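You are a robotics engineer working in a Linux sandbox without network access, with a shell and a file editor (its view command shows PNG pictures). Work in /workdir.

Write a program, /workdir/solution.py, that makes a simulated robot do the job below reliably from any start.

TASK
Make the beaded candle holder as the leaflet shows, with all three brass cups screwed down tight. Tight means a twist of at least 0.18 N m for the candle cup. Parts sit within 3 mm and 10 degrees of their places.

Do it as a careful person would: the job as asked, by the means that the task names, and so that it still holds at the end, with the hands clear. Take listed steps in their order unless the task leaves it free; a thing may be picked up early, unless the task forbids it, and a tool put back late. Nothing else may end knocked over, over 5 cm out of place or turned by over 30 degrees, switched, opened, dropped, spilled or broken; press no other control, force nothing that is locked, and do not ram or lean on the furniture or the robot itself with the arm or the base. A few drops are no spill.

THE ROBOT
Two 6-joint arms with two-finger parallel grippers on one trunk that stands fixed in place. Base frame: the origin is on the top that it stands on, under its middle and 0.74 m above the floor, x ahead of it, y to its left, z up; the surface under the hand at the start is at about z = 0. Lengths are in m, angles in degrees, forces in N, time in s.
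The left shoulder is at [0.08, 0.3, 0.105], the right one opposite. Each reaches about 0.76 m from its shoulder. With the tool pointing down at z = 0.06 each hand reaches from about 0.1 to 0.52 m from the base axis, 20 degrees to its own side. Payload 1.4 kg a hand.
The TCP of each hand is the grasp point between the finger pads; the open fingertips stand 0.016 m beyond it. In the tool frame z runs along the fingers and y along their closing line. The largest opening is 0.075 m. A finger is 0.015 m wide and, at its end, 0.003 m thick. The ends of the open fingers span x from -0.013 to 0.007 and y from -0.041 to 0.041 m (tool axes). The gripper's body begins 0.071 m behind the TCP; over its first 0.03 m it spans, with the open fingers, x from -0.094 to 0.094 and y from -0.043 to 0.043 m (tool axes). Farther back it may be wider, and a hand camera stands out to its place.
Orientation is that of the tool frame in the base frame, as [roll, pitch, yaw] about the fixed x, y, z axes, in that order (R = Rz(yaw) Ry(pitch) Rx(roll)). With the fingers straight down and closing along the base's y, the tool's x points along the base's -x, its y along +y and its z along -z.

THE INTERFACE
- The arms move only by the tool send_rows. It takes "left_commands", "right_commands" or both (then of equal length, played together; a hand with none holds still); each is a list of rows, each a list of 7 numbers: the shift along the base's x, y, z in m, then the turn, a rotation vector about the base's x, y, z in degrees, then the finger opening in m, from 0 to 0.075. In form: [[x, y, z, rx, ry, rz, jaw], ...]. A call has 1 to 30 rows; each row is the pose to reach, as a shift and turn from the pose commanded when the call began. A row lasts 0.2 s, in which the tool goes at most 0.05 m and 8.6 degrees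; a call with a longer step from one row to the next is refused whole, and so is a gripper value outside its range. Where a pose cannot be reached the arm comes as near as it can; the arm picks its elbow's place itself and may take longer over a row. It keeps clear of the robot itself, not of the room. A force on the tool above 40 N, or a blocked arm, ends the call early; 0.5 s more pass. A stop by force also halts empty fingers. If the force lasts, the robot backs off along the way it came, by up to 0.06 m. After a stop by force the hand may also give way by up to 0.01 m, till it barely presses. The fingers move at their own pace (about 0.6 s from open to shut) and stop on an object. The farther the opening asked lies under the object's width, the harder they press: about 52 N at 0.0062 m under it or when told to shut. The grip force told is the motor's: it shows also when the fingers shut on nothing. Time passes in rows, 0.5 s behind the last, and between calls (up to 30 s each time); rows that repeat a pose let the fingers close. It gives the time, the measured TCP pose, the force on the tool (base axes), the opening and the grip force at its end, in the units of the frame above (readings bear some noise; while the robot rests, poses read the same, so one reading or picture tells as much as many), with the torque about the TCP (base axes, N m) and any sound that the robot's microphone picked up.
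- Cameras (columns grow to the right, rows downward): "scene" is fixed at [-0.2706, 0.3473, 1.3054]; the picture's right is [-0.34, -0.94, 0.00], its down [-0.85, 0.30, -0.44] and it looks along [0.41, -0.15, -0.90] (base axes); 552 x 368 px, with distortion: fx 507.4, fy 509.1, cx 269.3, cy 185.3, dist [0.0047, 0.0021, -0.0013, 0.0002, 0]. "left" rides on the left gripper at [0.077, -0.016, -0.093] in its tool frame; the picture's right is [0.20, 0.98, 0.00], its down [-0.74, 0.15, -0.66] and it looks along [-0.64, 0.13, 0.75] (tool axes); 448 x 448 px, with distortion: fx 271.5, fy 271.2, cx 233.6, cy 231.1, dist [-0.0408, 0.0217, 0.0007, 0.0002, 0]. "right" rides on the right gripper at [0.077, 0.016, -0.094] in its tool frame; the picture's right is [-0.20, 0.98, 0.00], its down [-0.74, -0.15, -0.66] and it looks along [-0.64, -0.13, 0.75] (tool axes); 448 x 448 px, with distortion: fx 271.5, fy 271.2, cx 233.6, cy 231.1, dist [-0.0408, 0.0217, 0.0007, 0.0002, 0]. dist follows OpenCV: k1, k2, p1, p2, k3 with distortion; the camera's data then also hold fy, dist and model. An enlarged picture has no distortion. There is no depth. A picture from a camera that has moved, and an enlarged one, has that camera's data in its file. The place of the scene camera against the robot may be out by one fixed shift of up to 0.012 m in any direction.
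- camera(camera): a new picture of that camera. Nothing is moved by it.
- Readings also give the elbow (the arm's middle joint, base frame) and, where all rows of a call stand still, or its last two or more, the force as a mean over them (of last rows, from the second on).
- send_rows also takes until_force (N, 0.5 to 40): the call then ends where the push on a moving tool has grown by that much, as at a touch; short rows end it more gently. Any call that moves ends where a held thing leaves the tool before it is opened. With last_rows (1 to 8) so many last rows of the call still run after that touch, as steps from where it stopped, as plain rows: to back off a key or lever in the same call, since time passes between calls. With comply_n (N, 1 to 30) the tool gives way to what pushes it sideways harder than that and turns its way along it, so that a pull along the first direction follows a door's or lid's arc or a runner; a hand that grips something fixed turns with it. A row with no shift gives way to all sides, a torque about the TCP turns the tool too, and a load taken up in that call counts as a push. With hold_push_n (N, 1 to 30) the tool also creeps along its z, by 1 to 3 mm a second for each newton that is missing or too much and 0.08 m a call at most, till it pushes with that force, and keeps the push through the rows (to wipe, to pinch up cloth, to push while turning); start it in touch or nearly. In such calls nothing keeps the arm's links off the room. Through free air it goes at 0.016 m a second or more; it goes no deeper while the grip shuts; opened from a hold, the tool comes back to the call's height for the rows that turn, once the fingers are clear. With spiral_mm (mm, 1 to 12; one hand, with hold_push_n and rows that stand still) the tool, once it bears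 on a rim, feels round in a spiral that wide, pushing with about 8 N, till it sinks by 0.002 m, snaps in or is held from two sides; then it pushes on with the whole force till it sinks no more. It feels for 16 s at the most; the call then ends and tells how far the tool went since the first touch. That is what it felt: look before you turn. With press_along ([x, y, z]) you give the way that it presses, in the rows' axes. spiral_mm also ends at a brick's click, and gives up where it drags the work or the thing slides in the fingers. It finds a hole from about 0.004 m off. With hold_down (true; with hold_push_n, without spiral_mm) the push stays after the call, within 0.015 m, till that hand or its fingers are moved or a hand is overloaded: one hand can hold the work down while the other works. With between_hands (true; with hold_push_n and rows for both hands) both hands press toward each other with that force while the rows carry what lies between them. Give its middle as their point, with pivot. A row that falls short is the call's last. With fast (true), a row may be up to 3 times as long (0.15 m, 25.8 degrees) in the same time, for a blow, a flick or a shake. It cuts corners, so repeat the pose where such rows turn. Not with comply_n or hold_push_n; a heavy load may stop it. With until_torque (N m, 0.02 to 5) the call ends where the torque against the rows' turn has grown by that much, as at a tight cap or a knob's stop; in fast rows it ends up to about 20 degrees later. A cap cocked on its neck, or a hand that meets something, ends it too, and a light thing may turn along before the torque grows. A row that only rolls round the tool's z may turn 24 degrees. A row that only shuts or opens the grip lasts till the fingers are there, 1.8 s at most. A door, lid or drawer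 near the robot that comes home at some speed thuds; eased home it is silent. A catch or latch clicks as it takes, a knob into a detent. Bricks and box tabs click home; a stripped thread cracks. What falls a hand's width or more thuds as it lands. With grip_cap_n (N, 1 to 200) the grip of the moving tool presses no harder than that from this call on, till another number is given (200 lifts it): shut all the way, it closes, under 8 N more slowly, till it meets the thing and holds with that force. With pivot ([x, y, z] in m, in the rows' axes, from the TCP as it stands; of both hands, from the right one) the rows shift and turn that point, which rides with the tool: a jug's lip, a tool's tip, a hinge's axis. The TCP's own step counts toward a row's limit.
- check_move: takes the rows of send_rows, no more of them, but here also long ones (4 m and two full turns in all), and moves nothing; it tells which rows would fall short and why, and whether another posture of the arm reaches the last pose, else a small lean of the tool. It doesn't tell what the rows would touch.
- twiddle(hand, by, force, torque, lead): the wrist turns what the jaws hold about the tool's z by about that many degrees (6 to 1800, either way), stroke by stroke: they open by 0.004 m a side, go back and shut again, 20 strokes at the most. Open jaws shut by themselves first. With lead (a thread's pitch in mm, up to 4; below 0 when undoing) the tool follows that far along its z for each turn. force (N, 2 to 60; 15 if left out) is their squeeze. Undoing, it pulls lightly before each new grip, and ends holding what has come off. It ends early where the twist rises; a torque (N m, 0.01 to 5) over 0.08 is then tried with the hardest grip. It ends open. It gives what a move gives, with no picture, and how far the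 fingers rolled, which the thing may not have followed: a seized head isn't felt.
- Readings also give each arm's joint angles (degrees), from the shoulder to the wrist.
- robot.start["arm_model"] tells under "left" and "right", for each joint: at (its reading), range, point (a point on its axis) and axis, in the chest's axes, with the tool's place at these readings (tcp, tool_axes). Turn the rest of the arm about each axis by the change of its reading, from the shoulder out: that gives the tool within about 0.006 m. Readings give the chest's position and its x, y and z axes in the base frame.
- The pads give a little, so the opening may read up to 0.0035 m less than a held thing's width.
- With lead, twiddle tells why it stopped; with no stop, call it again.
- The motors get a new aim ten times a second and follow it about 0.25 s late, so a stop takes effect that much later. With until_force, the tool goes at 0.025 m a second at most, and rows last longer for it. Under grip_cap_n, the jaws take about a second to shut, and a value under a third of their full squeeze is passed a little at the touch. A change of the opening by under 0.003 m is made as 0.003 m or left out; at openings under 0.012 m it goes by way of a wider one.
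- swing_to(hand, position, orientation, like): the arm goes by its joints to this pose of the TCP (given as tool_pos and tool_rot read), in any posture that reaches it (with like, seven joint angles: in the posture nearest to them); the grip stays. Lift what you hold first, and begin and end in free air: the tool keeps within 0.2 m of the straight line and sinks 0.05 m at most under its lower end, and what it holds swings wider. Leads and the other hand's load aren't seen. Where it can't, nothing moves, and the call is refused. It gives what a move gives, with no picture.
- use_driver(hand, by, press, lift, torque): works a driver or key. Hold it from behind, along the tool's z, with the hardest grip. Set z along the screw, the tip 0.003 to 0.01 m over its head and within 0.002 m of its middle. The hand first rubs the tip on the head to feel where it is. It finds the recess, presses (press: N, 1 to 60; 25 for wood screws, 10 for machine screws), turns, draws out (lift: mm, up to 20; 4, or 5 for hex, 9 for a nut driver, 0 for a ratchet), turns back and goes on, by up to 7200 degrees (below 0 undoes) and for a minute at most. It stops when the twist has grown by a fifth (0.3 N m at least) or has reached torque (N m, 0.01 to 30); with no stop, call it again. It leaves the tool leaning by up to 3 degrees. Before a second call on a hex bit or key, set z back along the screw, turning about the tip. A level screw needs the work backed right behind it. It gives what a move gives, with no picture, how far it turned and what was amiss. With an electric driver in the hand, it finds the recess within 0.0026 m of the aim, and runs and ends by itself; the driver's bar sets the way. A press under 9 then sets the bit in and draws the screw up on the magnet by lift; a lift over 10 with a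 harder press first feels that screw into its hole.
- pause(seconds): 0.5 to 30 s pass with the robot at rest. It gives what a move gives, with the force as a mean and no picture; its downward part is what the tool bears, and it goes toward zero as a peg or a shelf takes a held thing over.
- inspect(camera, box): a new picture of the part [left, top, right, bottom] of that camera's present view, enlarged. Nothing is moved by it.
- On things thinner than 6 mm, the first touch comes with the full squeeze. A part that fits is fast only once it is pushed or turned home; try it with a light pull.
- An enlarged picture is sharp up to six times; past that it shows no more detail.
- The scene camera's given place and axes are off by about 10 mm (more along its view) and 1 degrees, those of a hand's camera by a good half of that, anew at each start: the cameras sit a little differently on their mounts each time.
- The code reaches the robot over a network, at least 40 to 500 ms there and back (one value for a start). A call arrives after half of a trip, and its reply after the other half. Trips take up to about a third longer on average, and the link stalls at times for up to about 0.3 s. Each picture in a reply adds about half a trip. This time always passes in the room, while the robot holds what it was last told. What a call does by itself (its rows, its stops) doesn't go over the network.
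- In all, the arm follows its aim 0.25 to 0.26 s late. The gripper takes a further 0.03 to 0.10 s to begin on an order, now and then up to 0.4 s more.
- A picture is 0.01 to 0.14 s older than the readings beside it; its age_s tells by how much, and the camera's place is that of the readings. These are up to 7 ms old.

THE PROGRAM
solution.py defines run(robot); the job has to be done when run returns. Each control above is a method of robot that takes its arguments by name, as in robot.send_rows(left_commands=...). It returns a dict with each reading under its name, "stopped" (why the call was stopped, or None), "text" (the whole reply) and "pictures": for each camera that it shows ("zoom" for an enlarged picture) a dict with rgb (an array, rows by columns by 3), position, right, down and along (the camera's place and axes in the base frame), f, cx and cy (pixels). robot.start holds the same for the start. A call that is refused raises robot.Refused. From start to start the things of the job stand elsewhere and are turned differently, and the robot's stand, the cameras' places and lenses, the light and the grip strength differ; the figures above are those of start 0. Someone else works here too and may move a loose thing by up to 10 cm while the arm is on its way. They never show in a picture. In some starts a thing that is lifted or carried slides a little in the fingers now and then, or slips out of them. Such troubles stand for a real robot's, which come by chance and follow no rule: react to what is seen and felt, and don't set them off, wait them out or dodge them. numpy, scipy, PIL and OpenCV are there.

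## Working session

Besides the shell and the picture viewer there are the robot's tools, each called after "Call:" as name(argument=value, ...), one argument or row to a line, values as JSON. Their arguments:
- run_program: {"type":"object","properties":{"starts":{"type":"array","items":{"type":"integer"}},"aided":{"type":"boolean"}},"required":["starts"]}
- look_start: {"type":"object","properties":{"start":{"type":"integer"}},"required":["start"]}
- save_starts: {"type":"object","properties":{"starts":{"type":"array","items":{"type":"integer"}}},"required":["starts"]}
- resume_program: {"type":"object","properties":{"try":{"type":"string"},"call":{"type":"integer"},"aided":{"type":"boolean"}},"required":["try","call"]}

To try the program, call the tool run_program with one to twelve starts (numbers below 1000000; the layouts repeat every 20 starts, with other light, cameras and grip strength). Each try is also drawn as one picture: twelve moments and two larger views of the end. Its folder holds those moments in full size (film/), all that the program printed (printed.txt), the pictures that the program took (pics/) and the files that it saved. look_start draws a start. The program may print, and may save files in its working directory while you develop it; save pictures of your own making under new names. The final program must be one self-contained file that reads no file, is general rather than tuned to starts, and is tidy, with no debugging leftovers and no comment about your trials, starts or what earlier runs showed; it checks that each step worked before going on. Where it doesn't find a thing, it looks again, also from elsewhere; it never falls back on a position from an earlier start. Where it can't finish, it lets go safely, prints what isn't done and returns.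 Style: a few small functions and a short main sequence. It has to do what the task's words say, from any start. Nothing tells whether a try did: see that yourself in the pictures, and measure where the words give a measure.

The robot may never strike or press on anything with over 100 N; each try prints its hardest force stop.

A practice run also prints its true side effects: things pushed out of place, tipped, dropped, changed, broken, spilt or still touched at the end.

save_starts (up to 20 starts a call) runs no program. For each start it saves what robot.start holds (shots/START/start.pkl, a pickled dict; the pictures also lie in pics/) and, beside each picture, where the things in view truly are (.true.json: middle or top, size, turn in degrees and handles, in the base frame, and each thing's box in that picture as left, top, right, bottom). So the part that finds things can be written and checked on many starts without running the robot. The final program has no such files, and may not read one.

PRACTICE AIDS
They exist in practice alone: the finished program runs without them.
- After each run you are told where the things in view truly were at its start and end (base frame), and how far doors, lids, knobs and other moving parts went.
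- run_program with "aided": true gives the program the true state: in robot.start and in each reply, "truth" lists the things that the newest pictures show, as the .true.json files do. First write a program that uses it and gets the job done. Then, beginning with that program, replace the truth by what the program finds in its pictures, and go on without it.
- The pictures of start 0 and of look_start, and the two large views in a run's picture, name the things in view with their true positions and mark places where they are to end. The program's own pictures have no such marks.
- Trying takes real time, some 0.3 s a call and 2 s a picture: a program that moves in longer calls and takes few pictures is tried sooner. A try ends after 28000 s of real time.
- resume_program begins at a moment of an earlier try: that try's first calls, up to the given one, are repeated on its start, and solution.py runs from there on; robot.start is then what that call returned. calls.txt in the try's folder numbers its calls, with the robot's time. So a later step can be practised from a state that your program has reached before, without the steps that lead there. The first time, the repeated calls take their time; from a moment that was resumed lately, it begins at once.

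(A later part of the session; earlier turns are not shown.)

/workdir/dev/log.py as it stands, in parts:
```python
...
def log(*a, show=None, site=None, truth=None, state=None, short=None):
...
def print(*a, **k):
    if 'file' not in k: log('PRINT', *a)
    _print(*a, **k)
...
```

Call:
run_program(
  starts=[2,3,4,5,7,8,9,10,11,13,14,16],
  aided=true,
)

```text
start 2: the program ran to its end; ended at 1286 s after 762 calls; force stops 0; side effects: none; picture: runs/029_start2/film.png
truly, at the start (base frame, m): large bead middle [0.479, -0.146, 0.029], turned 124.0 degrees; small bead middle [0.193, 0.332, 0.011], turned -54.0 degrees; large bead middle [0.435, 0.379, 0.029], turned 66.0 degrees; round bead middle [0.23, 0.258, 0.025], turned 125.0 degrees; round bead middle [0.208, 0.007, 0.013], turned 17.0 degrees; disc bead middle [0.169, 0.232, 0.008], turned -23.0 degrees; faceted bead middle [0.32, 0.492, 0.014], turned -117.0 degrees; small bead middle [0.301, -0.207, 0.011], turned 39.0 degrees; candle cup middle [0.242, -0.067, 0.03], turned -53.0 degrees; candle cup middle [0.208, 0.157, 0.018], turned 151.0 degrees; candle cup middle [0.403, -0.138, 0.03], turned -99.0 degrees; slate foot middle [0.355, 0.135, 0.086], turned -90.0 degrees; candle board middle [0.355, 0.135, 0.006], turned -90.0 degrees; candle holder leaflet middle [0.617, 0.137, 0.133], turned -93.0 degrees; polish bottle middle [0.245, -0.51, 0.041], turned -90.0 degrees; care kit leaflet middle [0.464, -0.565, 0.133], turned -90.0 degrees
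truly, at the end (base frame, m): small bead middle [0.356, 0.225, 0.076], turned -121.0 degrees; large bead middle [0.356, 0.225, 0.049], turned 43.0 degrees; round bead middle [0.355, 0.135, 0.094], turned 79.0 degrees; large bead middle [0.355, 0.046, 0.049], turned -128.0 degrees; round bead middle [0.354, 0.045, 0.078], turned -176.0 degrees; disc bead middle [0.354, 0.045, 0.099], turned -47.0 degrees; faceted bead middle [0.354, 0.045, 0.119], turned -164.0 degrees; small bead middle [0.354, 0.045, 0.142], turned 69.0 degrees; candle cup middle [0.355, 0.135, 0.125], turned -41.0 degrees; candle cup middle [0.355, 0.225, 0.108], turned 106.0 degrees; candle cup middle [0.355, 0.045, 0.174], turned -146.0 degrees; polish bottle middle [0.245, -0.51, 0.041], turned -90.0 degrees; oil vial middle [0.145, -0.545, 0.034], turned -90.0 degrees; care kit leaflet middle [0.464, -0.565, 0.133], turned -90.0 degrees; slate foot middle [0.355, 0.135, 0.086], turned -90.0 degrees; candle board middle [0.355, 0.135, 0.006], turned -90.0 degrees
Trouble: the round bead is not clearly seen in the fingers
Trouble: the round bead is not where it was

start 3: the program ran to its end; ended at 1228 s after 714 calls; force stops 0; side effects: none; picture: runs/029_start3/film.png
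truly, at the start (base frame, m): large bead middle [0.426, -0.048, 0.029], turned -41.0 degrees; small bead middle [0.204, 0.262, 0.011], turned -14.0 degrees; large bead middle [0.436, 0.362, 0.029], turned 100.0 degrees; disc bead middle [0.245, 0.042, 0.02], turned -95.0 degrees; round bead middle [0.294, 0.425, 0.025], turned 91.0 degrees; large bead middle [0.462, -0.118, 0.029], turned -77.0 degrees; round bead middle [0.137, -0.135, 0.013], turned 41.0 degrees; faceted bead middle [0.275, 0.16, 0.024], turned -139.0 degrees; small bead middle [0.263, 0.1, 0.023], turned -17.0 degrees; candle cup middle [0.206, 0.133, 0.018], turned 90.0 degrees; candle cup middle [0.189, -0.084, 0.018], turned 166.0 degrees; candle cup middle [0.463, 0.231, 0.03], turned -7.0 degrees; slate foot middle [0.355, 0.135, 0.086], turned -90.0 degrees; candle board middle [0.355, 0.135, 0.006], turned -90.0 degrees; candle holder leaflet middle [0.614, 0.125, 0.133], turned -90.0 degrees; polish bottle middle [0.245, -0.51, 0.041], turned -90.0 degrees
truly, at the end (base frame, m): large bead middle [0.355, 0.135, 0.049], turned -16.0 degrees; small bead middle [0.355, 0.045, 0.142], turned -76.0 degrees; large bead middle [0.355, 0.225, 0.048], turned 79.0 degrees; disc bead middle [0.355, 0.134, 0.073], turned -73.0 degrees; round bead middle [0.355, 0.134, 0.094], turned 32.0 degrees; large bead middle [0.355, 0.044, 0.049], turned -47.0 degrees; round bead middle [0.355, 0.044, 0.078], turned 53.0 degrees; disc bead middle [0.355, 0.045, 0.099], turned -124.0 degrees; faceted bead middle [0.355, 0.045, 0.119], turned -149.0 degrees; candle cup middle [0.355, 0.225, 0.104], turned 104.0 degrees; candle cup middle [0.355, 0.135, 0.129], turned 146.0 degrees; candle cup middle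 [0.355, 0.045, 0.174], turned -27.0 degrees; polish bottle middle [0.245, -0.51, 0.041], turned -90.0 degrees; care kit leaflet middle [0.464, -0.565, 0.133], turned -90.0 degrees; slate foot middle [0.355, 0.135, 0.086], turned -90.0 degrees; candle board middle [0.355, 0.135, 0.006], turned -90.0 degrees
Trouble: a pose is out of reach
Trouble: the candle cup is not where it was

start 4: the program ran to its end; ended at 1207 s after 679 calls; force stops 0; side effects: none; picture: runs/029_start4/film.png
truly, at the start (base frame, m): large bead middle [0.194, -0.063, 0.017], turned -128.0 degrees; small bead middle [0.449, 0.27, 0.023], turned -137.0 degrees; large bead middle [0.332, 0.53, 0.018], turned 24.0 degrees; disc bead middle [0.261, 0.222, 0.02], turned 133.0 degrees; round bead middle [0.171, 0.275, 0.013], turned 72.0 degrees; large bead middle [0.357, -0.226, 0.017], turned -143.0 degrees; round bead middle [0.2, -0.196, 0.013], turned -85.0 degrees; disc bead middle [0.238, 0.476, 0.008], turned -31.0 degrees; faceted bead middle [0.341, 0.393, 0.024], turned 162.0 degrees; small bead middle [0.374, -0.025, 0.023], turned 78.0 degrees; candle cup middle [0.412, 0.414, 0.03], turned 77.0 degrees; candle cup middle [0.249, 0.307, 0.03], turned 15.0 degrees; candle cup middle [0.207, 0.051, 0.02], turned 158.0 degrees; slate foot middle [0.355, 0.135, 0.086], turned -90.0 degrees; candle board middle [0.355, 0.135, 0.006], turned -90.0 degrees; candle holder leaflet middle [0.613, 0.093, 0.133], turned -86.0 degrees
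truly, at the end (base frame, m): large bead middle [0.355, 0.044, 0.048], turned -130.0 degrees; large bead middle [0.355, 0.225, 0.049], turned 32.0 degrees; disc bead middle [0.354, 0.045, 0.099], turned 116.0 degrees; round bead middle [0.355, 0.135, 0.094], turned 7.0 degrees; large bead middle [0.354, 0.134, 0.049], turned -105.0 degrees; round bead middle [0.355, 0.044, 0.078], turned -43.0 degrees; disc bead middle [0.354, 0.135, 0.073], turned -91.0 degrees; faceted bead middle [0.354, 0.044, 0.119], turned 102.0 degrees; small bead middle [0.354, 0.044, 0.141], turned 31.0 degrees; candle cup middle [0.355, 0.224, 0.108], turned -18.0 degrees; candle cup middle [0.355, 0.044, 0.17], turned -48.0 degrees; candle cup middle [0.355, 0.134, 0.129], turned -97.0 degrees; polish bottle middle [0.245, -0.51, 0.041], turned -90.0 degrees; care kit leaflet middle [0.464, -0.565, 0.133], turned -90.0 degrees; slate foot middle [0.355, 0.134, 0.086], turned -90.0 degrees
Trouble: the candle cup is not where it was

start 5: the program ran to its end; ended at 1110 s after 685 calls; force stops 0; side effects: none; picture: runs/029_start5/film.png
truly, at the start (base frame, m): large bead middle [0.405, -0.046, 0.029], turned -61.0 degrees; small bead middle [0.254, 0.084, 0.023], turned 144.0 degrees; large bead middle [0.176, 0.317, 0.017], turned 155.0 degrees; disc bead middle [0.375, -0.168, 0.02], turned 120.0 degrees; round bead middle [0.44, 0.493, 0.013], turned -70.0 degrees; large bead middle [0.193, -0.071, 0.017], turned 99.0 degrees; round bead middle [0.457, -0.164, 0.025], turned -79.0 degrees; disc bead middle [0.438, 0.258, 0.02], turned -107.0 degrees; faceted bead middle [0.212, 0.138, 0.015], turned -31.0 degrees; small bead middle [0.439,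 -0.229, 0.011], turned 54.0 degrees; candle cup middle [0.29, 0.323, 0.03], turned 53.0 degrees; candle cup middle [0.182, 0.387, 0.018], turned -115.0 degrees; slate foot middle [0.355, 0.135, 0.086], turned -90.0 degrees; candle board middle [0.355, 0.135, 0.006], turned -90.0 degrees; candle holder leaflet middle [0.615, 0.167, 0.133], turned -90.0 degrees; polish bottle middle [0.245, -0.51, 0.041], turned -90.0 degrees
truly, at the end (base frame, m): large bead middle [0.355, 0.224, 0.049], turned -35.0 degrees; small bead middle [0.356, 0.225, 0.076], turned -180.0 degrees; large bead middle [0.355, 0.045, 0.049], turned 138.0 degrees; round bead middle [0.354, 0.134, 0.094], turned -125.0 degrees; round bead middle [0.355, 0.045, 0.078], turned -47.0 degrees; disc bead middle [0.355, 0.045, 0.099], turned -58.0 degrees; faceted bead middle [0.355, 0.045, 0.119], turned 176.0 degrees; small bead middle [0.355, 0.044, 0.142], turned 95.0 degrees; candle cup middle [0.355, 0.225, 0.108], turned -33.0 degrees; candle cup middle [0.355, 0.045, 0.174], turned 88.0 degrees; candle cup middle [0.355, 0.135, 0.125], turned -64.0 degrees; polish bottle middle [0.245, -0.51, 0.041], turned -90.0 degrees; care kit leaflet middle [0.464, -0.565, 0.133], turned -90.0 degrees; slate foot middle [0.355, 0.135, 0.086], turned -90.0 degrees
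Trouble: the faceted bead does not go onto the rod

start 7: the program ran to its end; ended at 1267 s after 650 calls; force stops 0; side effects: none; picture: runs/029_start7/film.png
truly, at the start (base frame, m): large bead middle [0.312, -0.078, 0.029], turned 108.0 degrees; small bead middle [0.147, 0.387, 0.011], turned -116.0 degrees; large bead middle [0.207, 0.496, 0.017], turned 168.0 degrees; disc bead middle [0.166, -0.032, 0.015], turned -90.0 degrees; round bead middle [0.194, 0.049, 0.025], turned -39.0 degrees; large bead middle [0.16, -0.196, 0.017], turned 103.0 degrees; round bead middle [0.377, -0.19, 0.013], turned 135.0 degrees; disc bead middle [0.185, 0.122, 0.02], turned 51.0 degrees; faceted bead middle [0.156, 0.233, 0.012], turned 13.0 degrees; small bead middle [0.394, -0.033, 0.023], turned -11.0 degrees; candle cup middle [0.24, 0.314, 0.03], turned 70.0 degrees; candle cup middle [0.126, 0.029, 0.018], turned -127.0 degrees; candle cup middle [0.226, -0.065, 0.03], turned 9.0 degrees; slate foot middle [0.305, 0.135, 0.086], turned -90.0 degrees; candle board middle [0.305, 0.135, 0.006], turned -90.0 degrees; candle holder leaflet middle [0.572, 0.076, 0.133], turned -93.0 degrees
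truly, at the end (base frame, m): large bead middle [0.307, 0.134, 0.048], turned 132.0 degrees; small bead middle [0.306, 0.044, 0.142], turned 117.0 degrees; large bead middle [0.309, 0.225, 0.049], turned 100.0 degrees; disc bead middle [0.306, 0.044, 0.099], turned 162.0 degrees; round bead middle [0.306, 0.045, 0.078], turned -50.0 degrees; large bead middle [0.306, 0.044, 0.049], turned 146.0 degrees; round bead middle [0.307, 0.134, 0.094], turned 116.0 degrees; disc bead middle [0.307, 0.134, 0.073], turned 37.0 degrees; faceted bead middle [0.306, 0.044, 0.119], turned -33.0 degrees; candle cup middle [0.309, 0.224, 0.108], turned -42.0 degrees; candle cup middle [0.306, 0.044, 0.174], turned -166.0 degrees; candle cup middle [0.308, 0.134, 0.125], turned 18.0 degrees; polish bottle middle [0.195, -0.51, 0.041], turned -90.0 degrees; care kit leaflet middle [0.414, -0.565, 0.133], turned -90.0 degrees; oil vial middle [0.095, -0.545, 0.034], turned -90.0 degrees; slate foot middle [0.308, 0.134, 0.086], turned -91.0 degrees
Trouble: there is no free way

start 8: the program ran to its end; ended at 1866 s after 945 calls; force stops 0; side effects: none; picture: runs/029_start8/film.png
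truly, at the start (base frame, m): large bead middle [0.478, -0.088, 0.017], turned -72.0 degrees; small bead middle [0.423, 0.367, 0.023], turned 82.0 degrees; large bead middle [0.317, 0.527, 0.017], turned 140.0 degrees; disc bead middle [0.274, -0.121, 0.02], turned -87.0 degrees; round bead middle [0.232, 0.464, 0.025], turned -83.0 degrees; large bead middle [0.436, -0.155, 0.017], turned -47.0 degrees; round bead middle [0.267, 0.02, 0.025], turned 85.0 degrees; disc bead middle [0.165, 0.533, 0.008], turned -76.0 degrees; faceted bead middle [0.24, 0.532, 0.012], turned 118.0 degrees; small bead middle [0.308, -0.169, 0.011], turned -65.0 degrees; candle cup middle [0.159, 0.271, 0.021], turned -79.0 degrees; candle cup middle [0.118, 0.44, 0.018], turned -107.0 degrees; candle cup middle [0.221, 0.14, 0.03], turned 71.0 degrees; slate foot middle [0.305, 0.185, 0.086], turned -90.0 degrees; candle holder leaflet middle [0.572, 0.251, 0.133], turned -88.0 degrees; candle board middle [0.305, 0.185, 0.006], turned -90.0 degrees
truly, at the end (base frame, m): large bead middle [0.307, 0.185, 0.049], turned -56.0 degrees; disc bead middle [0.306, 0.185, 0.073], turned -59.0 degrees; large bead middle [0.306, 0.095, 0.049], turned -8.0 degrees; round bead middle [0.305, 0.095, 0.078], turned 87.0 degrees; disc bead middle [0.305, 0.095, 0.099], turned -180.0 degrees; faceted bead middle [0.305, 0.095, 0.119], turned 30.0 degrees; small bead middle [0.305, 0.094, 0.142], turned -41.0 degrees; candle cup middle [0.158, 0.271, 0.02], turned -78.0 degrees; candle cup middle [0.306, 0.185, 0.129], turned 21.0 degrees; slate foot middle [0.306, 0.185, 0.086], turned -91.0 degrees; candle board middle [0.305, 0.185, 0.006], turned -90.0 degrees; polish bottle middle [0.195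, -0.46, 0.041], turned -90.0 degrees; care kit leaflet middle [0.414, -0.515, 0.133], turned -90.0 degrees; oil vial middle [0.095, -0.495, 0.034], turned -90.0 degrees; candle holder leaflet middle [0.572, 0.251, 0.133], turned -88.0 degrees
Trouble: the candle cup cannot be grasped
Trouble: the candle cup cannot be grasped
Trouble: the candle cup cannot be grasped
Trouble: the candle cup cannot be grasped
Trouble: the candle cup cannot be grasped
Trouble: the candle cup cannot be grasped
Trouble: the candle cup cannot be grasped
Trouble: the candle cup cannot be grasped
Not done: the candle cup could not be put on

start 9: the program ran to its end; ended at 1227 s after 655 calls; force stops 0; side effects: none; picture: runs/029_start9/film.png
truly, at the start (base frame, m): large bead middle [0.309, -0.176, 0.029], turned 0.0 degrees; small bead middle [0.45, 0.283, 0.023], turned 44.0 degrees; large bead middle [0.359, 0.469, 0.017], turned 12.0 degrees; disc bead middle [0.263, 0.117, 0.02], turned 64.0 degrees; round bead middle [0.197, 0.262, 0.013], turned 83.0 degrees; large bead middle [0.507, -0.288, 0.017], turned -76.0 degrees; round bead middle [0.277, -0.033, 0.025], turned -106.0 degrees; disc bead middle [0.403, 0.353, 0.015], turned 27.0 degrees; faceted bead middle [0.255, 0.332, 0.024], turned -17.0 degrees; small bead middle [0.166, -0.104, 0.011], turned -105.0 degrees; candle cup middle [0.27, 0.392, 0.018], turned 10.0 degrees; candle cup middle [0.177, -0.215, 0.018], turned 55.0 degrees; candle cup middle [0.377, -0.139, 0.03], turned -146.0 degrees; slate foot middle [0.355, 0.035, 0.086], turned -90.0 degrees; candle board middle [0.355, 0.035, 0.006], turned -90.0 degrees; candle holder leaflet middle [0.615, 0.02, 0.133], turned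 -89.0 degrees
truly, at the end (base frame, m): large bead middle [0.355, 0.035, 0.049], turned 14.0 degrees; small bead middle [0.355, 0.124, 0.075], turned 18.0 degrees; large bead middle [0.354, 0.124, 0.048], turned -49.0 degrees; disc bead middle [0.354, 0.034, 0.073], turned 66.0 degrees; round bead middle [0.354, 0.035, 0.094], turned 13.0 degrees; large bead middle [0.355, -0.056, 0.049], turned -41.0 degrees; round bead middle [0.355, -0.055, 0.078], turned -121.0 degrees; disc bead middle [0.355, -0.056, 0.099], turned -104.0 degrees; faceted bead middle [0.355, -0.055, 0.119], turned -120.0 degrees; small bead middle [0.354, -0.056, 0.142], turned -122.0 degrees; candle cup middle [0.355, 0.124, 0.104], turned -61.0 degrees; candle cup middle [0.355, 0.034, 0.129], turned 45.0 degrees; candle cup middle [0.355, -0.056, 0.174], turned 125.0 degrees; polish bottle middle [0.245, -0.61, 0.041], turned -90.0 degrees; slate foot middle [0.355, 0.034, 0.086], turned -90.0 degrees; candle board middle [0.355, 0.035, 0.006], turned -90.0 degrees
Trouble: the disc bead does not go onto the rod

start 10: the program ran to its end; ended at 994 s after 642 calls; force stops 0; side effects: none; picture: runs/029_start10/film.png
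truly, at the start (base frame, m): large bead middle [0.418, -0.28, 0.017], turned 104.0 degrees; small bead middle [0.515, 0.375, 0.012], turned 102.0 degrees; large bead middle [0.403, 0.346, 0.029], turned -179.0 degrees; disc bead middle [0.165, -0.112, 0.008], turned -63.0 degrees; round bead middle [0.184, 0.332, 0.013], turned 75.0 degrees; large bead middle [0.3, -0.212, 0.017], turned -68.0 degrees; round bead middle [0.461, -0.147, 0.025], turned -173.0 degrees; disc bead middle [0.403, 0.412, 0.02], turned -105.0 degrees; faceted bead middle [0.351, 0.435, 0.024], turned -178.0 degrees; small bead middle [0.23, -0.219, 0.011], turned -127.0 degrees; candle cup middle [0.188, 0.244, 0.018], turned -5.0 degrees; candle cup middle [0.335, 0.317, 0.03], turned 47.0 degrees; candle cup middle [0.304, -0.115, 0.03], turned 71.0 degrees; slate foot middle [0.355, 0.135, 0.086], turned -90.0 degrees; candle board middle [0.355, 0.135, 0.006], turned -90.0 degrees; candle holder leaflet middle [0.603, 0.098, 0.133], turned -91.0 degrees
truly, at the end (base frame, m): large bead middle [0.356, 0.045, 0.049], turned -158.0 degrees; small bead middle [0.355, 0.226, 0.076], turned 48.0 degrees; large bead middle [0.355, 0.224, 0.049], turned 161.0 degrees; disc bead middle [0.356, 0.045, 0.099], turned -25.0 degrees; round bead middle [0.354, 0.134, 0.094], turned -9.0 degrees; large bead middle [0.354, 0.135, 0.049], turned -29.0 degrees; round bead middle [0.355, 0.046, 0.078], turned -140.0 degrees; disc bead middle [0.355, 0.135, 0.073], turned -146.0 degrees; faceted bead middle [0.269, 0.082, 0.024], turned 98.0 degrees; small bead middle [0.23, -0.219, 0.011], turned -127.0 degrees; candle cup middle [0.188, 0.244, 0.018], turned -5.0 degrees; candle cup middle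 [0.335, 0.317, 0.03], turned 47.0 degrees; candle cup middle [0.304, -0.115, 0.03], turned 71.0 degrees; slate foot middle [0.355, 0.135, 0.086], turned -90.0 degrees; candle board middle [0.355, 0.135, 0.006], turned -90.0 degrees
Trouble: the faceted bead does not go onto the rod
Trouble: the arm fell short
Trouble: the arm fell short
Trouble: the arm fell short
Trouble: the arm fell short
Trouble: the arm fell short
Trouble: the arm fell short
Trouble: the arm fell short
Not done: the faceted bead could not be put on

start 11: the program ran to its end; ended at 2601 s after 1502 calls; force stops 0; side effects: none; picture: runs/029_start11/film.png
truly, at the start (base frame, m): large bead middle [0.543, -0.196, 0.018], turned -32.0 degrees; small bead middle [0.185, 0.344, 0.012], turned -42.0 degrees; large bead middle [0.274, 0.288, 0.029], turned 122.0 degrees; disc bead middle [0.381, -0.196, 0.008], turned 46.0 degrees; round bead middle [0.438, 0.417, 0.025], turned -67.0 degrees; large bead middle [0.399, -0.049, 0.029], turned -89.0 degrees; disc bead middle [0.457, 0.242, 0.02], turned -45.0 degrees; faceted bead middle [0.183, 0.227, 0.012], turned -17.0 degrees; small bead middle [0.467, -0.031, 0.023], turned 140.0 degrees; candle cup middle [0.335, 0.437, 0.03], turned -5.0 degrees; candle cup middle [0.326, -0.112, 0.03], turned -107.0 degrees; candle cup middle [0.253, -0.168, 0.03], turned -29.0 degrees; slate foot middle [0.355, 0.135, 0.086], turned -90.0 degrees; candle board middle [0.355, 0.135, 0.006], turned -90.0 degrees; candle holder leaflet middle [0.614, 0.149, 0.133], turned -91.0 degrees; polish bottle middle [0.245, -0.51, 0.041], turned -90.0 degrees
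truly, at the end (base frame, m): large bead middle [0.356, 0.044, 0.049], turned 16.0 degrees; small bead middle [0.356, 0.045, 0.142], turned -127.0 degrees; large bead middle [0.355, 0.224, 0.049], turned 89.0 degrees; disc bead middle [0.356, 0.044, 0.099], turned 33.0 degrees; round bead middle [0.355, 0.135, 0.094], turned -106.0 degrees; large bead middle [0.355, 0.135, 0.048], turned -67.0 degrees; round bead middle [0.356, 0.045, 0.078], turned 98.0 degrees; disc bead middle [0.355, 0.135, 0.073], turned -43.0 degrees; faceted bead middle [0.356, 0.045, 0.119], turned -114.0 degrees; small bead middle [0.356, 0.224, 0.076], turned 131.0 degrees; candle cup middle [0.356, 0.225, 0.108], turned -110.0 degrees; candle cup middle [0.356, 0.135, 0.125], turned -90.0 degrees; candle cup middle [0.355, 0.045, 0.174], turned 137.0 degrees; polish bottle middle [0.245, -0.51, 0.041], turned -90.0 degrees; oil vial middle [0.145, -0.545, 0.034], turned -90.0 degrees; care kit leaflet middle [0.464, -0.565, 0.133], turned -90.0 degrees
Trouble: the large bead is not where it was
Trouble: the large bead is not where it was
Trouble: the small bead is not where it was
Trouble: the small bead does not go onto the rod
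Trouble: the small bead does not go onto the rod
Trouble: the rod is out of reach
Trouble: the candle cup is not where it was
Trouble: the candle cup is not where it was
Trouble: the candle cup cannot be grasped
Trouble: the candle cup is not in the fingers
Trouble: the arm fell short

start 13: the program ran to its end; ended at 1278 s after 751 calls; force stops 0; side effects: none; picture: runs/029_start13/film.png
truly, at the start (base frame, m): large bead middle [0.477, -0.117, 0.029], turned -23.0 degrees; small bead middle [0.165, 0.365, 0.011], turned 101.0 degrees; disc bead middle [0.355, -0.2, 0.008], turned -60.0 degrees; round bead middle [0.375, 0.48, 0.013], turned -145.0 degrees; large bead middle [0.199, -0.017, 0.017], turned 141.0 degrees; round bead middle [0.425, -0.051, 0.025], turned 23.0 degrees; disc bead middle [0.216, 0.365, 0.015], turned 128.0 degrees; faceted bead middle [0.412, 0.331, 0.024], turned 109.0 degrees; small bead middle [0.445, 0.012, 0.023], turned 81.0 degrees; candle cup middle [0.292, 0.493, 0.018], turned -77.0 degrees; candle cup middle [0.338, -0.053, 0.03], turned -44.0 degrees; candle cup middle [0.229, -0.191, 0.018], turned -145.0 degrees; slate foot middle [0.355, 0.135, 0.086], turned -90.0 degrees; candle board middle [0.355, 0.135, 0.006], turned -90.0 degrees; polish bottle middle [0.245, -0.51, 0.041], turned -90.0 degrees; care kit leaflet middle [0.464, -0.565, 0.133], turned -90.0 degrees
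truly, at the end (base frame, m): large bead middle [0.351, 0.135, 0.048], turned 34.0 degrees; small bead middle [0.351, 0.046, 0.142], turned -24.0 degrees; large bead middle [0.354, 0.225, 0.049], turned -87.0 degrees; disc bead middle [0.352, 0.134, 0.073], turned -55.0 degrees; round bead middle [0.352, 0.135, 0.094], turned 165.0 degrees; large bead middle [0.35, 0.044, 0.049], turned 153.0 degrees; round bead middle [0.351, 0.044, 0.078], turned 43.0 degrees; disc bead middle [0.35, 0.045, 0.099], turned 55.0 degrees; faceted bead middle [0.351, 0.045, 0.119], turned 62.0 degrees; candle cup middle [0.354, 0.225, 0.108], turned 170.0 degrees; candle cup middle [0.352, 0.135, 0.125], turned -18.0 degrees; candle cup middle [0.35, 0.045, 0.174], turned -161.0 degrees; polish bottle middle [0.245, -0.51, 0.041], turned -90.0 degrees; care kit leaflet middle [0.464, -0.565, 0.133], turned -90.0 degrees; slate foot middle [0.352, 0.135, 0.086], turned -91.0 degrees; candle board middle [0.355, 0.135, 0.006], turned -90.0 degrees
Trouble: the arm was stopped on its way: stopped in row 5 (right hand): the held thing left the tool; the commanded pose is now the measured one

start 14: the program ran to its end; ended at 1121 s after 611 calls; force stops 0; side effects: none; picture: runs/029_start14/film.png
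truly, at the start (base frame, m): large bead middle [0.165, 0.028, 0.017], turned -19.0 degrees; large bead middle [0.17, 0.34, 0.017], turned -161.0 degrees; disc bead middle [0.272, 0.004, 0.02], turned 113.0 degrees; round bead middle [0.303, 0.479, 0.013], turned -144.0 degrees; large bead middle [0.311, -0.202, 0.017], turned 163.0 degrees; round bead middle [0.453, -0.108, 0.025], turned 12.0 degrees; disc bead middle [0.422, 0.427, 0.02], turned -121.0 degrees; faceted bead middle [0.402, 0.362, 0.024], turned 12.0 degrees; small bead middle [0.438, -0.056, 0.023], turned 116.0 degrees; candle cup middle [0.468, 0.361, 0.03], turned -89.0 degrees; candle cup middle [0.191, -0.083, 0.018], turned -70.0 degrees; candle cup middle [0.215, -0.158, 0.019], turned 87.0 degrees; slate foot middle [0.355, 0.135, 0.086], turned -90.0 degrees; candle board middle [0.355, 0.135, 0.006], turned -90.0 degrees; candle holder leaflet middle [0.622, 0.168, 0.133], turned -89.0 degrees; care kit leaflet middle [0.464, -0.565, 0.133], turned -90.0 degrees
truly, at the end (base frame, m): large bead middle [0.354, 0.224, 0.049], turned 36.0 degrees; small bead middle [0.354, 0.225, 0.076], turned 71.0 degrees; large bead middle [0.355, 0.045, 0.048], turned 82.0 degrees; disc bead middle [0.354, 0.133, 0.073], turned 128.0 degrees; round bead middle [0.354, 0.134, 0.094], turned 150.0 degrees; large bead middle [0.354, 0.135, 0.049], turned 168.0 degrees; round bead middle [0.354, 0.044, 0.078], turned 11.0 degrees; disc bead middle [0.354, 0.045, 0.099], turned 174.0 degrees; faceted bead middle [0.355, 0.044, 0.119], turned -45.0 degrees; small bead middle [0.354, 0.044, 0.141], turned 127.0 degrees; candle cup middle [0.355, 0.224, 0.108], turned -174.0 degrees; candle cup middle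 [0.355, 0.134, 0.129], turned -90.0 degrees; candle cup middle [0.355, 0.044, 0.17], turned 85.0 degrees; polish bottle middle [0.245, -0.51, 0.041], turned -90.0 degrees; care kit leaflet middle [0.464, -0.565, 0.133], turned -90.0 degrees; slate foot middle [0.355, 0.134, 0.086], turned -90.0 degrees

start 16: the program ran to its end; ended at 1423 s after 755 calls; force stops 0; side effects: none; picture: runs/029_start16/film.png
truly, at the start (base frame, m): large bead middle [0.407, -0.055, 0.029], turned 158.0 degrees; small bead middle [0.399, 0.383, 0.023], turned -117.0 degrees; large bead middle [0.193, 0.556, 0.017], turned -180.0 degrees; disc bead middle [0.223, 0.055, 0.02], turned 8.0 degrees; round bead middle [0.213, 0.134, 0.025], turned 179.0 degrees; large bead middle [0.146, -0.005, 0.017], turned 66.0 degrees; round bead middle [0.334, -0.15, 0.013], turned -175.0 degrees; disc bead middle [0.151, 0.413, 0.008], turned 175.0 degrees; faceted bead middle [0.16, 0.363, 0.014], turned -19.0 degrees; small bead middle [0.254, 0.006, 0.023], turned 58.0 degrees; candle cup middle [0.413, 0.284, 0.03], turned 114.0 degrees; candle cup middle [0.213, 0.185, 0.03], turned 90.0 degrees; candle cup middle [0.391, 0.041, 0.03], turned -22.0 degrees; slate foot middle [0.305, 0.185, 0.086], turned -90.0 degrees; candle board middle [0.305, 0.185, 0.006], turned -90.0 degrees; candle holder leaflet middle [0.577, 0.212, 0.133], turned -90.0 degrees
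truly, at the end (base frame, m): large bead middle [0.304, 0.185, 0.049], turned -175.0 degrees; small bead middle [0.305, 0.275, 0.076], turned -133.0 degrees; large bead middle [0.305, 0.276, 0.049], turned 114.0 degrees; disc bead middle [0.304, 0.185, 0.073], turned 22.0 degrees; round bead middle [0.305, 0.185, 0.094], turned -124.0 degrees; large bead middle [0.304, 0.095, 0.049], turned 75.0 degrees; round bead middle [0.306, 0.095, 0.078], turned -145.0 degrees; disc bead middle [0.305, 0.095, 0.099], turned 171.0 degrees; faceted bead middle [0.16, 0.363, 0.014], turned -19.0 degrees; small bead middle [0.254, 0.006, 0.023], turned 58.0 degrees; candle cup middle [0.413, 0.284, 0.03], turned 114.0 degrees; candle cup middle [0.213, 0.185, 0.03], turned 90.0 degrees; candle cup middle [0.391, 0.041, 0.03], turned -22.0 degrees; slate foot middle [0.305, 0.185, 0.086], turned -90.0 degrees; candle board middle [0.305, 0.185, 0.006], turned -90.0 degrees; polish bottle middle [0.195, -0.46, 0.041], turned -90.0 degrees
Trouble: the faceted bead cannot be grasped
Trouble: the faceted bead cannot be grasped
Trouble: the faceted bead cannot be grasped
Trouble: the faceted bead cannot be grasped
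Trouble: the faceted bead cannot be grasped
Trouble: the faceted bead cannot be grasped
Trouble: the faceted bead cannot be grasped
Trouble: the faceted bead cannot be grasped
Not done: the faceted bead could not be put on
```

```bash
cd /workdir && python dev/sum.py 029
```

```text
029_start2 cal 25 6 3585 0.27 
  68 lar0: L25 a-1,0/0 h0.5 | lar1: R30 a0,0/0 h0.2 | lar2: L20 a0,-0/1 h0.2 | sma0: L19 a0,1/1 h-0.9 | dis1: L13 a0,0/0 h-0.7 | rou2: R25 <<258 the round bead is not clearly seen in the fingers>> L13 stand L25 a1,-1/180 h2.0 | rou1: <<385 the round bead is not where it was>> L25 a0,0/0 h-0.0 | dis2: L10 stand L25 a-1,-0/1 h-0.2 | fac2: L11 a-2,1/177 h-0.7 | sma2: R24 a-2,-0/1 h0.4 
  586 cup0: L26 a0,0/2 h2.9 
  615 cup1: L26 a-1,1/2 f3±3 stop@1444 t[12 15 28 9 6 -3 20 21 24 31 32 35] h-0.8 
  732 cup2: L40 a0,-0/1 h4.3 
  END 762 calls 1285.90 s
029_start3 cal 25 6 3591 0.26 
  68 lar0: L25 a-1,0/1 h1.1 | lar1: R30 a2,-1/1 h0.3 | lar2: R25 a0,-1/0 h-1.0 | sma0: L25 a0,0/0 h0.2 | dis1: R25 <<223 a pose is out of reach>> stand L25 a-1,1/1 h-0.9 | rou2: R24 a-1,-0/0 h0.2 | rou1: L25 a-1,0/0 h-0.2 | dis2: L25 a0,1/0 h0.3 | fac2: L29 a1,1/1 h0.7 | sma2: L24 a0,-0/1 h0.2 
  471 cup0: L25 a-2,0/2 f1±4 stop@1440 t[14 20 19 24 39 32] h-0.4 
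  581 cup1: L25 a0,1/2 h3.0 
  613 cup2: <<616 the candle cup is not where it was>> L40 a0,-0/2 h4.9 
  END 714 calls 1228.30 s
029_start4 cal 25 6 3348 0.25 
  68 lar0: L9 stand L25 a0,0/1 h1.1 | lar1: R30 a-1,-1/1 h-0.4 | lar2: R24 a-1,-1/0 h-0.4 | sma0: L25 a-1,0/1 h-0.5 | dis1: L25 a-1,0/0 h-1.1 | rou2: R25 a-1,-2/0 h0.1 | rou1: L2 stand L24 a1,1/1 h-0.1 | dis2: L19 a-1,1/0 h-1.4 | fac2: L25 a-1,1/2 h-1.1 | sma2: R40 a-1,-1/1 h-1.7 
  425 cup0: L21 a-1,0/2 h3.8 
  456 cup1: L22 a-1,0/2 h2.0 
  492 cup2: <<495 the candle cup is not where it was>> L40 a0,-0/1 f1±5 stop@1440 t[27 31 30] h-0.2 
  END 679 calls 1206.40 s
029_start5 cal 25 6 3536 0.32 
  68 lar0: L25 a0,0/0 h0.5 | lar1: L25 a0,0/0 h-0.0 | lar2: L21 stand L25 a-1,-0/1 h0.6 | sma0: L24 a-1,0/0 h-0.6 | dis1: R25 a-2,-1/1 h-0.3 | rou2: R25 a1,-0/0 h1.2 | rou1: L25 a0,0/179 h0.4 | dis2: L40 a0,-0/1 h0.7 | fac2: R16 a1,1/1 a2,2/1 <<379 the faceted bead does not go onto the rod>> stand R24 a2,1/1 h-0.7 | sma2: R25 a0,1/0 h0.5 
  508 cup0: L25 a-1,-1/1 h3.0 
  540 cup1: L25 a-2,-1/1 f2±4 stop@1440 t[11 26 18 22 26 33 34] h-1.0 
  654 cup2: L30 a0,-0/0 h4.1 
  END 685 calls 1109.90 s
029_start7 cal 25 6 3854 0.29 
  68 lar0: L25 a0,1/1 h0.9 | lar1: R25 a0,0/1 h0.0 | lar2: R25 a-1,-1/0 h-0.3 | sma0: L25 a-1,1/0 h-0.2 | dis1: R25 a-1,-1/0 h-0.6 | rou2: R25 a0,-0/1 h0.5 | rou1: R25 a1,0/1 h0.5 | dis2: <<287 there is no free way>> R14 a-1,-0/1 h-0.5 | fac2: L19 a1,-0/1 h-0.1 | sma2: L19 a1,-0/1 h0.6 
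  444 cup0: L25 a-2,0/2 h2.9 
  473 cup1: L25 a-1,1/1 f1±4 stop@1480 t[14 16 22 22 14 28 39 37] h0.2 
  589 cup2: L40 a3,-0/1 a2,-1/1 a-0,1/1 h3.9 
  END 650 calls 1266.70 s
029_start8 cal 25 6 3752 0.37 
  68 lar0: L25 a1,0/1 h0.6 | lar1: L33 a0,0/0 h-0.4 | lar2: R24 a1,1/1 h2.5 | sma0: L25 a-1,0/0 h-0.3 | dis1: L25 a-1,-1/1 h-0.9 | rou2: R25 a0,0/1 h0.4 | rou1: L25 a0,0/0 h-0.0 | dis2: L25 a-1,0/1 h-0.6 | fac2: L25 a-1,0/1 h-0.3 | sma2: R24 a-1,0/1 h0.9 
  377 cup0: L25 a0,-1/2 f3±2 stop@1444 t[13 22 30 35 34] h-0.1 
  484 cup1: L35 a0,1/2 h3.0 
  515 cup2: <<518 the candle cup cannot be grasped>> <<579 the candle cup cannot be grasped>> <<640 the candle cup cannot be grasped>> <<701 the candle cup cannot be grasped>> <<762 the candle cup cannot be grasped>> <<823 the candle cup cannot be grasped>> <<884 the candle cup cannot be grasped>> <<945 the candle cup cannot be grasped>> <<945 Not done: the candle cup could not be put on>> 
  END 945 calls None s
029_start9 cal 25 6 3680 0.29 
  68 lar0: L25 a0,0/0 h-0.2 | lar1: R24 a0,1/0 h0.1 | lar2: R25 a2,-0/1 h-0.3 | sma0: L24 a-2,0/0 h0.3 | dis1: L30 a0,1/1 h0.1 | rou2: L30 a1,-1/0 h1.2 | rou1: L20 a0,0/0 h0.4 | dis2: L20 a1,-1/0 <<319 the disc bead does not go onto the rod>> stand R25 a0,-0/0 h-1.9 | fac2: L30 a1,-2/0 h-1.1 | sma2: R24 a-1,-1/0 h-0.7 
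  482 cup0: L25 a-1,0/2 f2±2 stop@1455 t[17 18 19 21 24 50] h0.4 
  589 cup1: R30 a0,-1/2 h3.7 
  622 cup2: R40 a0,-0/1 h1.2 
  END 655 calls 1227.00 s
029_start10 cal 25 6 3766 0.31 
  68 lar0: L25 a0,-1/1 h1.0 | lar1: R30 a-1,1/1 h0.1 | lar2: R36 a-1,-0/1 h-1.0 | sma0: {172 right hand out of reach, approached as far as the arm can: row 14 (row 14: joint 4 at its end (1 is at the shoulder)} L35 stand L24 a0,1/180 h0.4 | dis1: L25 a0,1/1 h-0.8 | rou2: R24 a2,-0/0 h-0.3 | rou1: L19 a0,-1/0 h0.1 | dis2: L25 a1,1/1 h0.6 | fac2: L24 a2,-2/1 a3,-0/1 <<393 the faceted bead does not go onto the rod>> stand {429 right hand out of reach, approached as far as the arm can: row 1 (row 1: joint 4 at its end (1 is at the shoulder); } {431 right hand out of reach, approached as far as the arm can: row 6 (row 6: joint 4 at its end (1 is at the shoulder); } {433 right hand out of reach, approached as far as the arm can: row 6 (row 6: joint 4 at its end (1 is at the shoulder); } {435 right hand out of reach, approached as far as the arm can: row 4 (row 4: joint 4 at its end (1 is at the shoulder); } {437 right hand out of reach, approached as far as the arm can: row 5 (row 5: joint 4 at its end (1 is at the shoulder); } {439 right hand out of reach, approached as far as the arm can: row 4 (row 4: joint 4 at its end (1 is at the shoulder); } <<439 the arm fell short>> {469 right hand out of reach, approached as far as the arm can: row 3 (row 3: joint 4 at its end (1 is at the shoulder); } {472 right hand out of reach, approached as far as the arm can: row 3 (row 3: joint 4 at its end (1 is at the shoulder); } <<472 the arm fell short>> {502 right hand out of reach, approached as far as the arm can: row 1 (row 1: joint 4 at its end (1 is at the shoulder); } {503 right hand out of reach, approached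 as far as the arm can: row 2 (row 2: joint 4 at its end (1 is at the shoulder); } {505 right hand out of reach, approached as far as the arm can: row 5 (row 5: joint 4 at its end (1 is at the shoulder); } <<505 the arm fell short>> {535 right hand out of reach, approached as far as the arm can: row 1 (row 1: joint 4 at its end (1 is at the shoulder); } {536 right hand out of reach, approached as far as the arm can: row 2 (row 2: joint 4 at its end (1 is at the shoulder); } {540 right hand out of reach, approached as far as the arm can: row 1 (row 1: joint 4 at its end (1 is at the shoulder); } <<540 the arm fell short>> {570 right hand out of reach, approached as far as the arm can: row 2 (row 2: joint 4 at its end (1 is at the shoulder); } {573 right hand out of reach, approached as far as the arm can: row 1 (row 1: joint 4 at its end (1 is at the shoulder); } <<573 the arm fell short>> {603 right hand out of reach, approached as far as the arm can: row 1 (row 1: joint 4 at its end (1 is at the shoulder); } {606 right hand out of reach, approached as far as the arm can: row 1 (row 1: joint 4 at its end (1 is at the shoulder); } <<606 the arm fell short>> {636 right hand out of reach, approached as far as the arm can: row 2 (row 2: joint 4 at its end (1 is at the shoulder); } {638 right hand out of reach, approached as far as the arm can: row 6 (row 6: joint 4 at its end (1 is at the shoulder); } {642 right hand out of reach, approached as far as the arm can: row 1 (row 1: joint 4 at its end (1 is at the shoulder); } <<642 the arm fell short>> <<642 Not done: the faceted bead could not be put on>> 
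  END 642 calls 993.60 s
029_start11 cal 25 6 3433 0.32 
  68 lar0: L25 a-1,0/1 h1.0 | lar1: <<100 the large bead is not where it was>> R36 stand <<188 the large bead is not where it was>> L25 a0,0/0 h0.4 | lar2: R17 a1,1/13 h-0.9 | sma0: L25 a-1,-2/1 h1.0 | dis1: L25 a-1,1/1 h-0.1 | rou2: L25 a0,-0/1 h1.5 | rou1: L25 a-1,1/0 h0.6 | dis2: R24 a0,-1/0 h-0.3 | fac2: L30 a1,-0/1 h-0.7 | sma2: <<528 the small bead is not where it was>> L34 a1,-0/3 a1,-2/39 a0,-1/43 a5,-3/49 <<674 the small bead does not go onto the rod>> stand L45 stand L40 a2,-2/177 a4,-4/180 <<807 the small bead does not go onto the rod>> stand L43 stand R39 a-1,-0/4 h0.3 
  922 cup0: L25 a-1,0/2 h4.4 
  952 cup1: L26 a-2,2/2 f2±2 stop@1455 t[17 16 29 28 48] h-0.4 
  1065 cup2: L35 a3,-1/1 a3,-0/9 a3,-1/1 <<1125 the rod is out of reach>> stand <<1193 the candle cup is not where it was>> <<1255 the candle cup is not where it was>> <<1320 the candle cup cannot be grasped>> L14 <<1399 the candle cup is not in the fingers>> <<1400 the arm fell short>> R7 a1,-0/2 h4.1 
  END 1502 calls 2601.30 s
029_start13 cal 25 6 3397 0.31 
  68 lar0: L12 stand L26 a0,1/0 h0.6 | lar1: R30 <<136 the arm was stopped on its way: stopped in row 5 (right hand): the held thing left the tool; the commanded pos>> L46 stand R30 a0,0/180 h-0.5 | lar2: R25 a-1,-2/0 h-0.3 | sma0: L25 a-1,1/0 h-0.6 | dis1: R30 a-1,0/0 h-1.2 | rou2: R25 a0,-1/1 h-0.2 | rou1: L25 a1,0/0 h-0.8 | dis2: L13 stand L25 a0,-0/1 h-0.0 | fac2: L24 a0,-0/1 h-1.9 | sma2: L10 stand L24 a-1,1/0 h-0.1 
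  531 cup0: L26 a0,0/2 h2.7 
  560 cup1: L26 a0,1/0 f5±5 stop@1559 t[13 22 22 27 47 36] h-1.1 
  680 cup2: L39 a2,-0/1 a3,-1/1 a-0,1/1 h3.7 
  END 751 calls 1278.30 s
029_start14 cal 25 6 3473 0.29 
  68 lar0: L25 a0,-2/1 h0.7 | lar1: R29 a0,0/1 h0.4 | lar2: L10 stand L25 a-1,-0/0 h0.1 | sma0: L25 a-1,2/180 h0.4 | dis1: R30 a-1,1/1 h0.4 | rou2: L30 a1,-0/0 h2.2 | rou1: L25 a-1,0/0 h-0.1 | dis2: L25 a-1,-0/1 h0.2 | fac2: L25 a2,1/1 h-1.1 | sma2: R24 a-1,-1/0 h-0.2 
  412 cup0: L25 a-2,0/2 h3.1 
  441 cup1: L26 a-1,0/2 h1.6 
  473 cup2: L38 a1,1/1 f4±4 stop@1441 t[11 11 14 13 14 20 21 19 31 24 35 37 42] h-1.1 
  END 611 calls 1120.90 s
029_start16 cal 25 6 3736 0.34 
  68 lar0: L25 a0,0/180 h0.7 | lar1: L27 a-1,0/0 h-0.7 | lar2: L20 a0,1/0 h0.9 | sma0: L25 a-1,2/1 h-0.0 | dis1: L30 a-1,0/1 h-1.1 | rou2: R25 a1,1/1 h0.9 | rou1: L24 a0,1/1 h-0.5 | dis2: L35 {297 left hand out of reach, approached as far as the arm can: row 4 (row 4: the arm would meet the robot's body; short b} {299 left hand out of reach, approached as far as the arm can: row 2 (row 2: the arm would meet the robot's body; short b} a0,0/1 h0.6 | fac2: <<328 the faceted bead cannot be grasped>> <<389 the faceted bead cannot be grasped>> <<450 the faceted bead cannot be grasped>> <<511 the faceted bead cannot be grasped>> <<572 the faceted bead cannot be grasped>> <<633 the faceted bead cannot be grasped>> <<694 the faceted bead cannot be grasped>> <<755 the faceted bead cannot be grasped>> <<755 Not done: the faceted bead could not be put on>> 
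  END 755 calls None s
```

```bash
cd /workdir && cat > dev/t27.py <<'E'
import sys,glob,re,pickle,numpy as np
from collections import defaultdict
R=defaultdict(list)
vec=lambda s:np.array([float(x) for x in s.split()])
rows=[]
for d in sorted(sum((glob.glob(f'/workdir/runs/{a}*') for a in sys.argv[1:]),[])):
    for l in open(d+'/log.txt'):
        w=l.split()
        if len(w)<2: continue
        if w[1]=='STEP': kind=w[3] if w[2]=='candle' else w[2];rod=int(w[-1]);n=0
        if w[1]=='pick': hand=w[4];n=0
        V=[vec(x) for x in re.findall(r'\[(.*?)\]',l)] if w[1] in('est','aligned') else []
        if w[1]=='est' and len(V)>4:
            h=np.radians(float(l.split('TRUE')[0].split()[-1]));M=np.array([[np.cos(h),np.sin(h),0],[-np.sin(h),np.cos(h),0],[0,0,1]])
            E=[M@(V[4]-v) for v in V[:4]]
            for nm,e in zip(('foot','first','last','both'),E): R[nm,rod].append(e)
            R['kind',kind].append(E[2]);rows.append((d[-7:],kind,rod,hand,w[0],E))
        if w[1]=='aligned' and len(V)>1:
            R['aligned',rod].append(M@(V[1]-V[0]));R['alignedtrue',rod].append(M@V[1])
for k in sorted(R,key=str): print(k,len(R[k]),np.median(R[k],0).round(1),np.std(R[k],0).round(1),'r90 %.1f max %.1f'%(np.percentile(np.hypot(*np.array(R[k])[:,:2].T),90),np.hypot(*np.array(R[k])[:,:2].T).max()))
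for r in rows:
    if np.hypot(*r[5][2][:2])>2: print(*r[:5],*[e.round(1) for e in r[5]])
E
python dev/t27.py 029
```

```text
('aligned', 0) 34 [-0.4 -0.   0.2] [0.6 0.5 0.9] r90 1.4 max 2.0
('aligned', 1) 46 [-0.3 -0.   0.3] [0.6 0.6 0.8] r90 1.5 max 1.8
('aligned', 2) 83 [ 0.1  0.2 -0.4] [1.3 0.6 1.5] r90 2.0 max 4.6
('alignedtrue', 0) 34 [-0.8 -0.2  4.5] [0.7 0.9 1.2] r90 2.0 max 2.2
('alignedtrue', 1) 46 [-0.5  0.   4.2] [0.7 0.8 1.6] r90 1.4 max 2.8
('alignedtrue', 2) 83 [0.  0.  3.5] [1.5 0.8 1.8] r90 2.8 max 5.8
('both', 0) 34 [-0.3 -0.1  0. ] [0.7 0.6 0.7] r90 1.6 max 1.8
('both', 1) 47 [-0.1 -0.   0.4] [0.6 0.6 0.9] r90 1.3 max 2.8
('both', 2) 83 [0.1 0.1 0.2] [1.5 1.  1.1] r90 2.5 max 6.6
('first', 0) 34 [-0.  -0.1 -0. ] [0.7 0.6 0.8] r90 1.5 max 1.9
('first', 1) 47 [ 0.1 -0.   0.3] [0.7 0.7 0.9] r90 1.5 max 2.6
('first', 2) 83 [0.4 0.  0. ] [1.5 1.1 1. ] r90 2.9 max 5.9
('foot', 0) 34 [-2.1 -0.  -1.4] [0.8 0.7 0.5] r90 3.2 max 3.6
('foot', 1) 47 [-1.2 -0.1 -1.5] [1.2 0.7 0.6] r90 2.4 max 3.4
('foot', 2) 83 [-0.5 -0.1 -2. ] [1.7 1.2 0.9] r90 3.7 max 7.0
('kind', 'cup') 36 [-0.4  0.1  0.4] [1.3 0.8 1.6] r90 2.0 max 4.2
('kind', 'disc') 26 [-0.5  0.1  0.6] [0.6 0.4 0.9] r90 1.4 max 1.5
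('kind', 'faceted') 14 [ 0.9  0.2 -0.5] [1.5 0.7 0.7] r90 3.0 max 3.7
('kind', 'large') 36 [-0.   0.  -0.5] [0.7 1.1 0.9] r90 1.2 max 6.0
('kind', 'round') 24 [ 0.  -0.1  0.1] [0.9 0.6 0.9] r90 1.2 max 3.0
('kind', 'small') 28 [-0.3  0.   0.2] [2.4 0.7 1.9] r90 3.1 max 10.4
('last', 0) 34 [-0.3 -0.   0. ] [0.6 0.7 0.9] r90 1.6 max 2.0
('last', 1) 47 [-0.3 -0.1  0.5] [0.5 0.5 0.8] r90 1.2 max 1.5
('last', 2) 83 [ 0.2  0.  -0.1] [1.8 1.  1.5] r90 3.0 max 10.4
start10 round 2 right 270 [ 1.5 -2.4 -0.3] [ 1.5 -2.   1.4] [ 1.5 -1.7  1.2] [ 1.6 -1.9  1.4]
start10 faceted 2 left 363 [-0.  -0.1 -3. ] [ 3.7  0.2 -1.7] [ 3.   0.7 -1.5] [ 3.2  0.5 -1.1]
start10 faceted 2 left 380 [-0.8  0.1 -2.8] [ 1.6 -0.6  0. ] [ 3.4  1.6 -1.2] [ 3.2  0.4 -0.4]
start11 large 2 right 311 [-1.9 -5.6 -2.6] [-0.6 -5.5 -0.3] [-0.7 -6.  -0.7] [-1.3 -5.7  0.5]
start11 small 2 left 626 [ 0.6 -1.  -2.3] [ 3.2 -1.2  0.7] [ 3.  -1.4  0.3] [ 2.7 -1.5  1. ]
start11 small 2 left 644 [-3.4  0.3 -2.1] [ 0.6 -0.3 -0.1] [ 2.5  0.  -3.3] [ 1.1 -0.1 -0.9]
start11 small 2 left 661 [-0.  -1.6 -2.2] [ 2.6 -1.8  0.8] [ 4.  -1.6 -1.2] [ 2.4 -1.9  0.6]
start11 small 2 left 778 [-3.7 -0.7 -2.7] [-1.  -0.5  0.3] [ 3.  -0.3 -5.3] [-0.5 -0.8 -0.6]
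start11 small 2 left 794 [ 3.7  0.9 -4.5] [ 5.8  0.7 -1. ] [10.3  1.6 -7.2] [ 6.6  0.9 -1.7]
start11 cup 2 left 1085 [-2.6 -0.1 -1.9] [-0.1  0.6  1. ] [ 2.   0.3 -1.4] [-0.3  0.2  0.6]
start11 cup 2 left 1102 [-7.   0.3 -5.3] [-4.5  1.2 -2.6] [-3.8  0.8 -5. ] [-4.8  0.7 -3. ]
start11 cup 2 left 1117 [-1.6  0.  -2.6] [ 1.7  1.1 -0.4] [ 4.1  1.  -3.3] [ 1.9  1.2 -0.9]
_start5 faceted 2 right 353 [ 0.3 -0.9 -0.6] [ 2.2 -1.7 -0.1] [ 1.9 -1.  -0.4] [ 1.4 -1.3  0.3]
_start7 cup 2 left 605 [-2.3  0.5 -2.8] [ 0.6  2.3 -0.9] [ 1.7  1.8 -1.7] [ 0.6  2.3 -1. ]
_start8 large 2 right 154 [ 1.8  0.4 -2.7] [ 2.8  1.3 -2.1] [ 2.5 -0.4 -3.2] [ 3.8  0.6 -4.5]
_start8 small 0 left 186 [-2.6 -0.9 -1.1] [-1.8  0.1  0.4] [-2.  -0.6  0.6] [-1.8 -0.3  0.4]
_start9 round 2 left 241 [ 0.2 -0.1 -2.3] [ 1.7 -0.3  1.3] [ 3.   0.1 -1.7] [ 1.8 -0.2  1.3]
_start9 faceted 2 left 438 [ 1.   0.6 -2.6] [1.3 0.1 0.6] [ 2.7  0.3 -0.8] [1.7 0.3 0.2]
```

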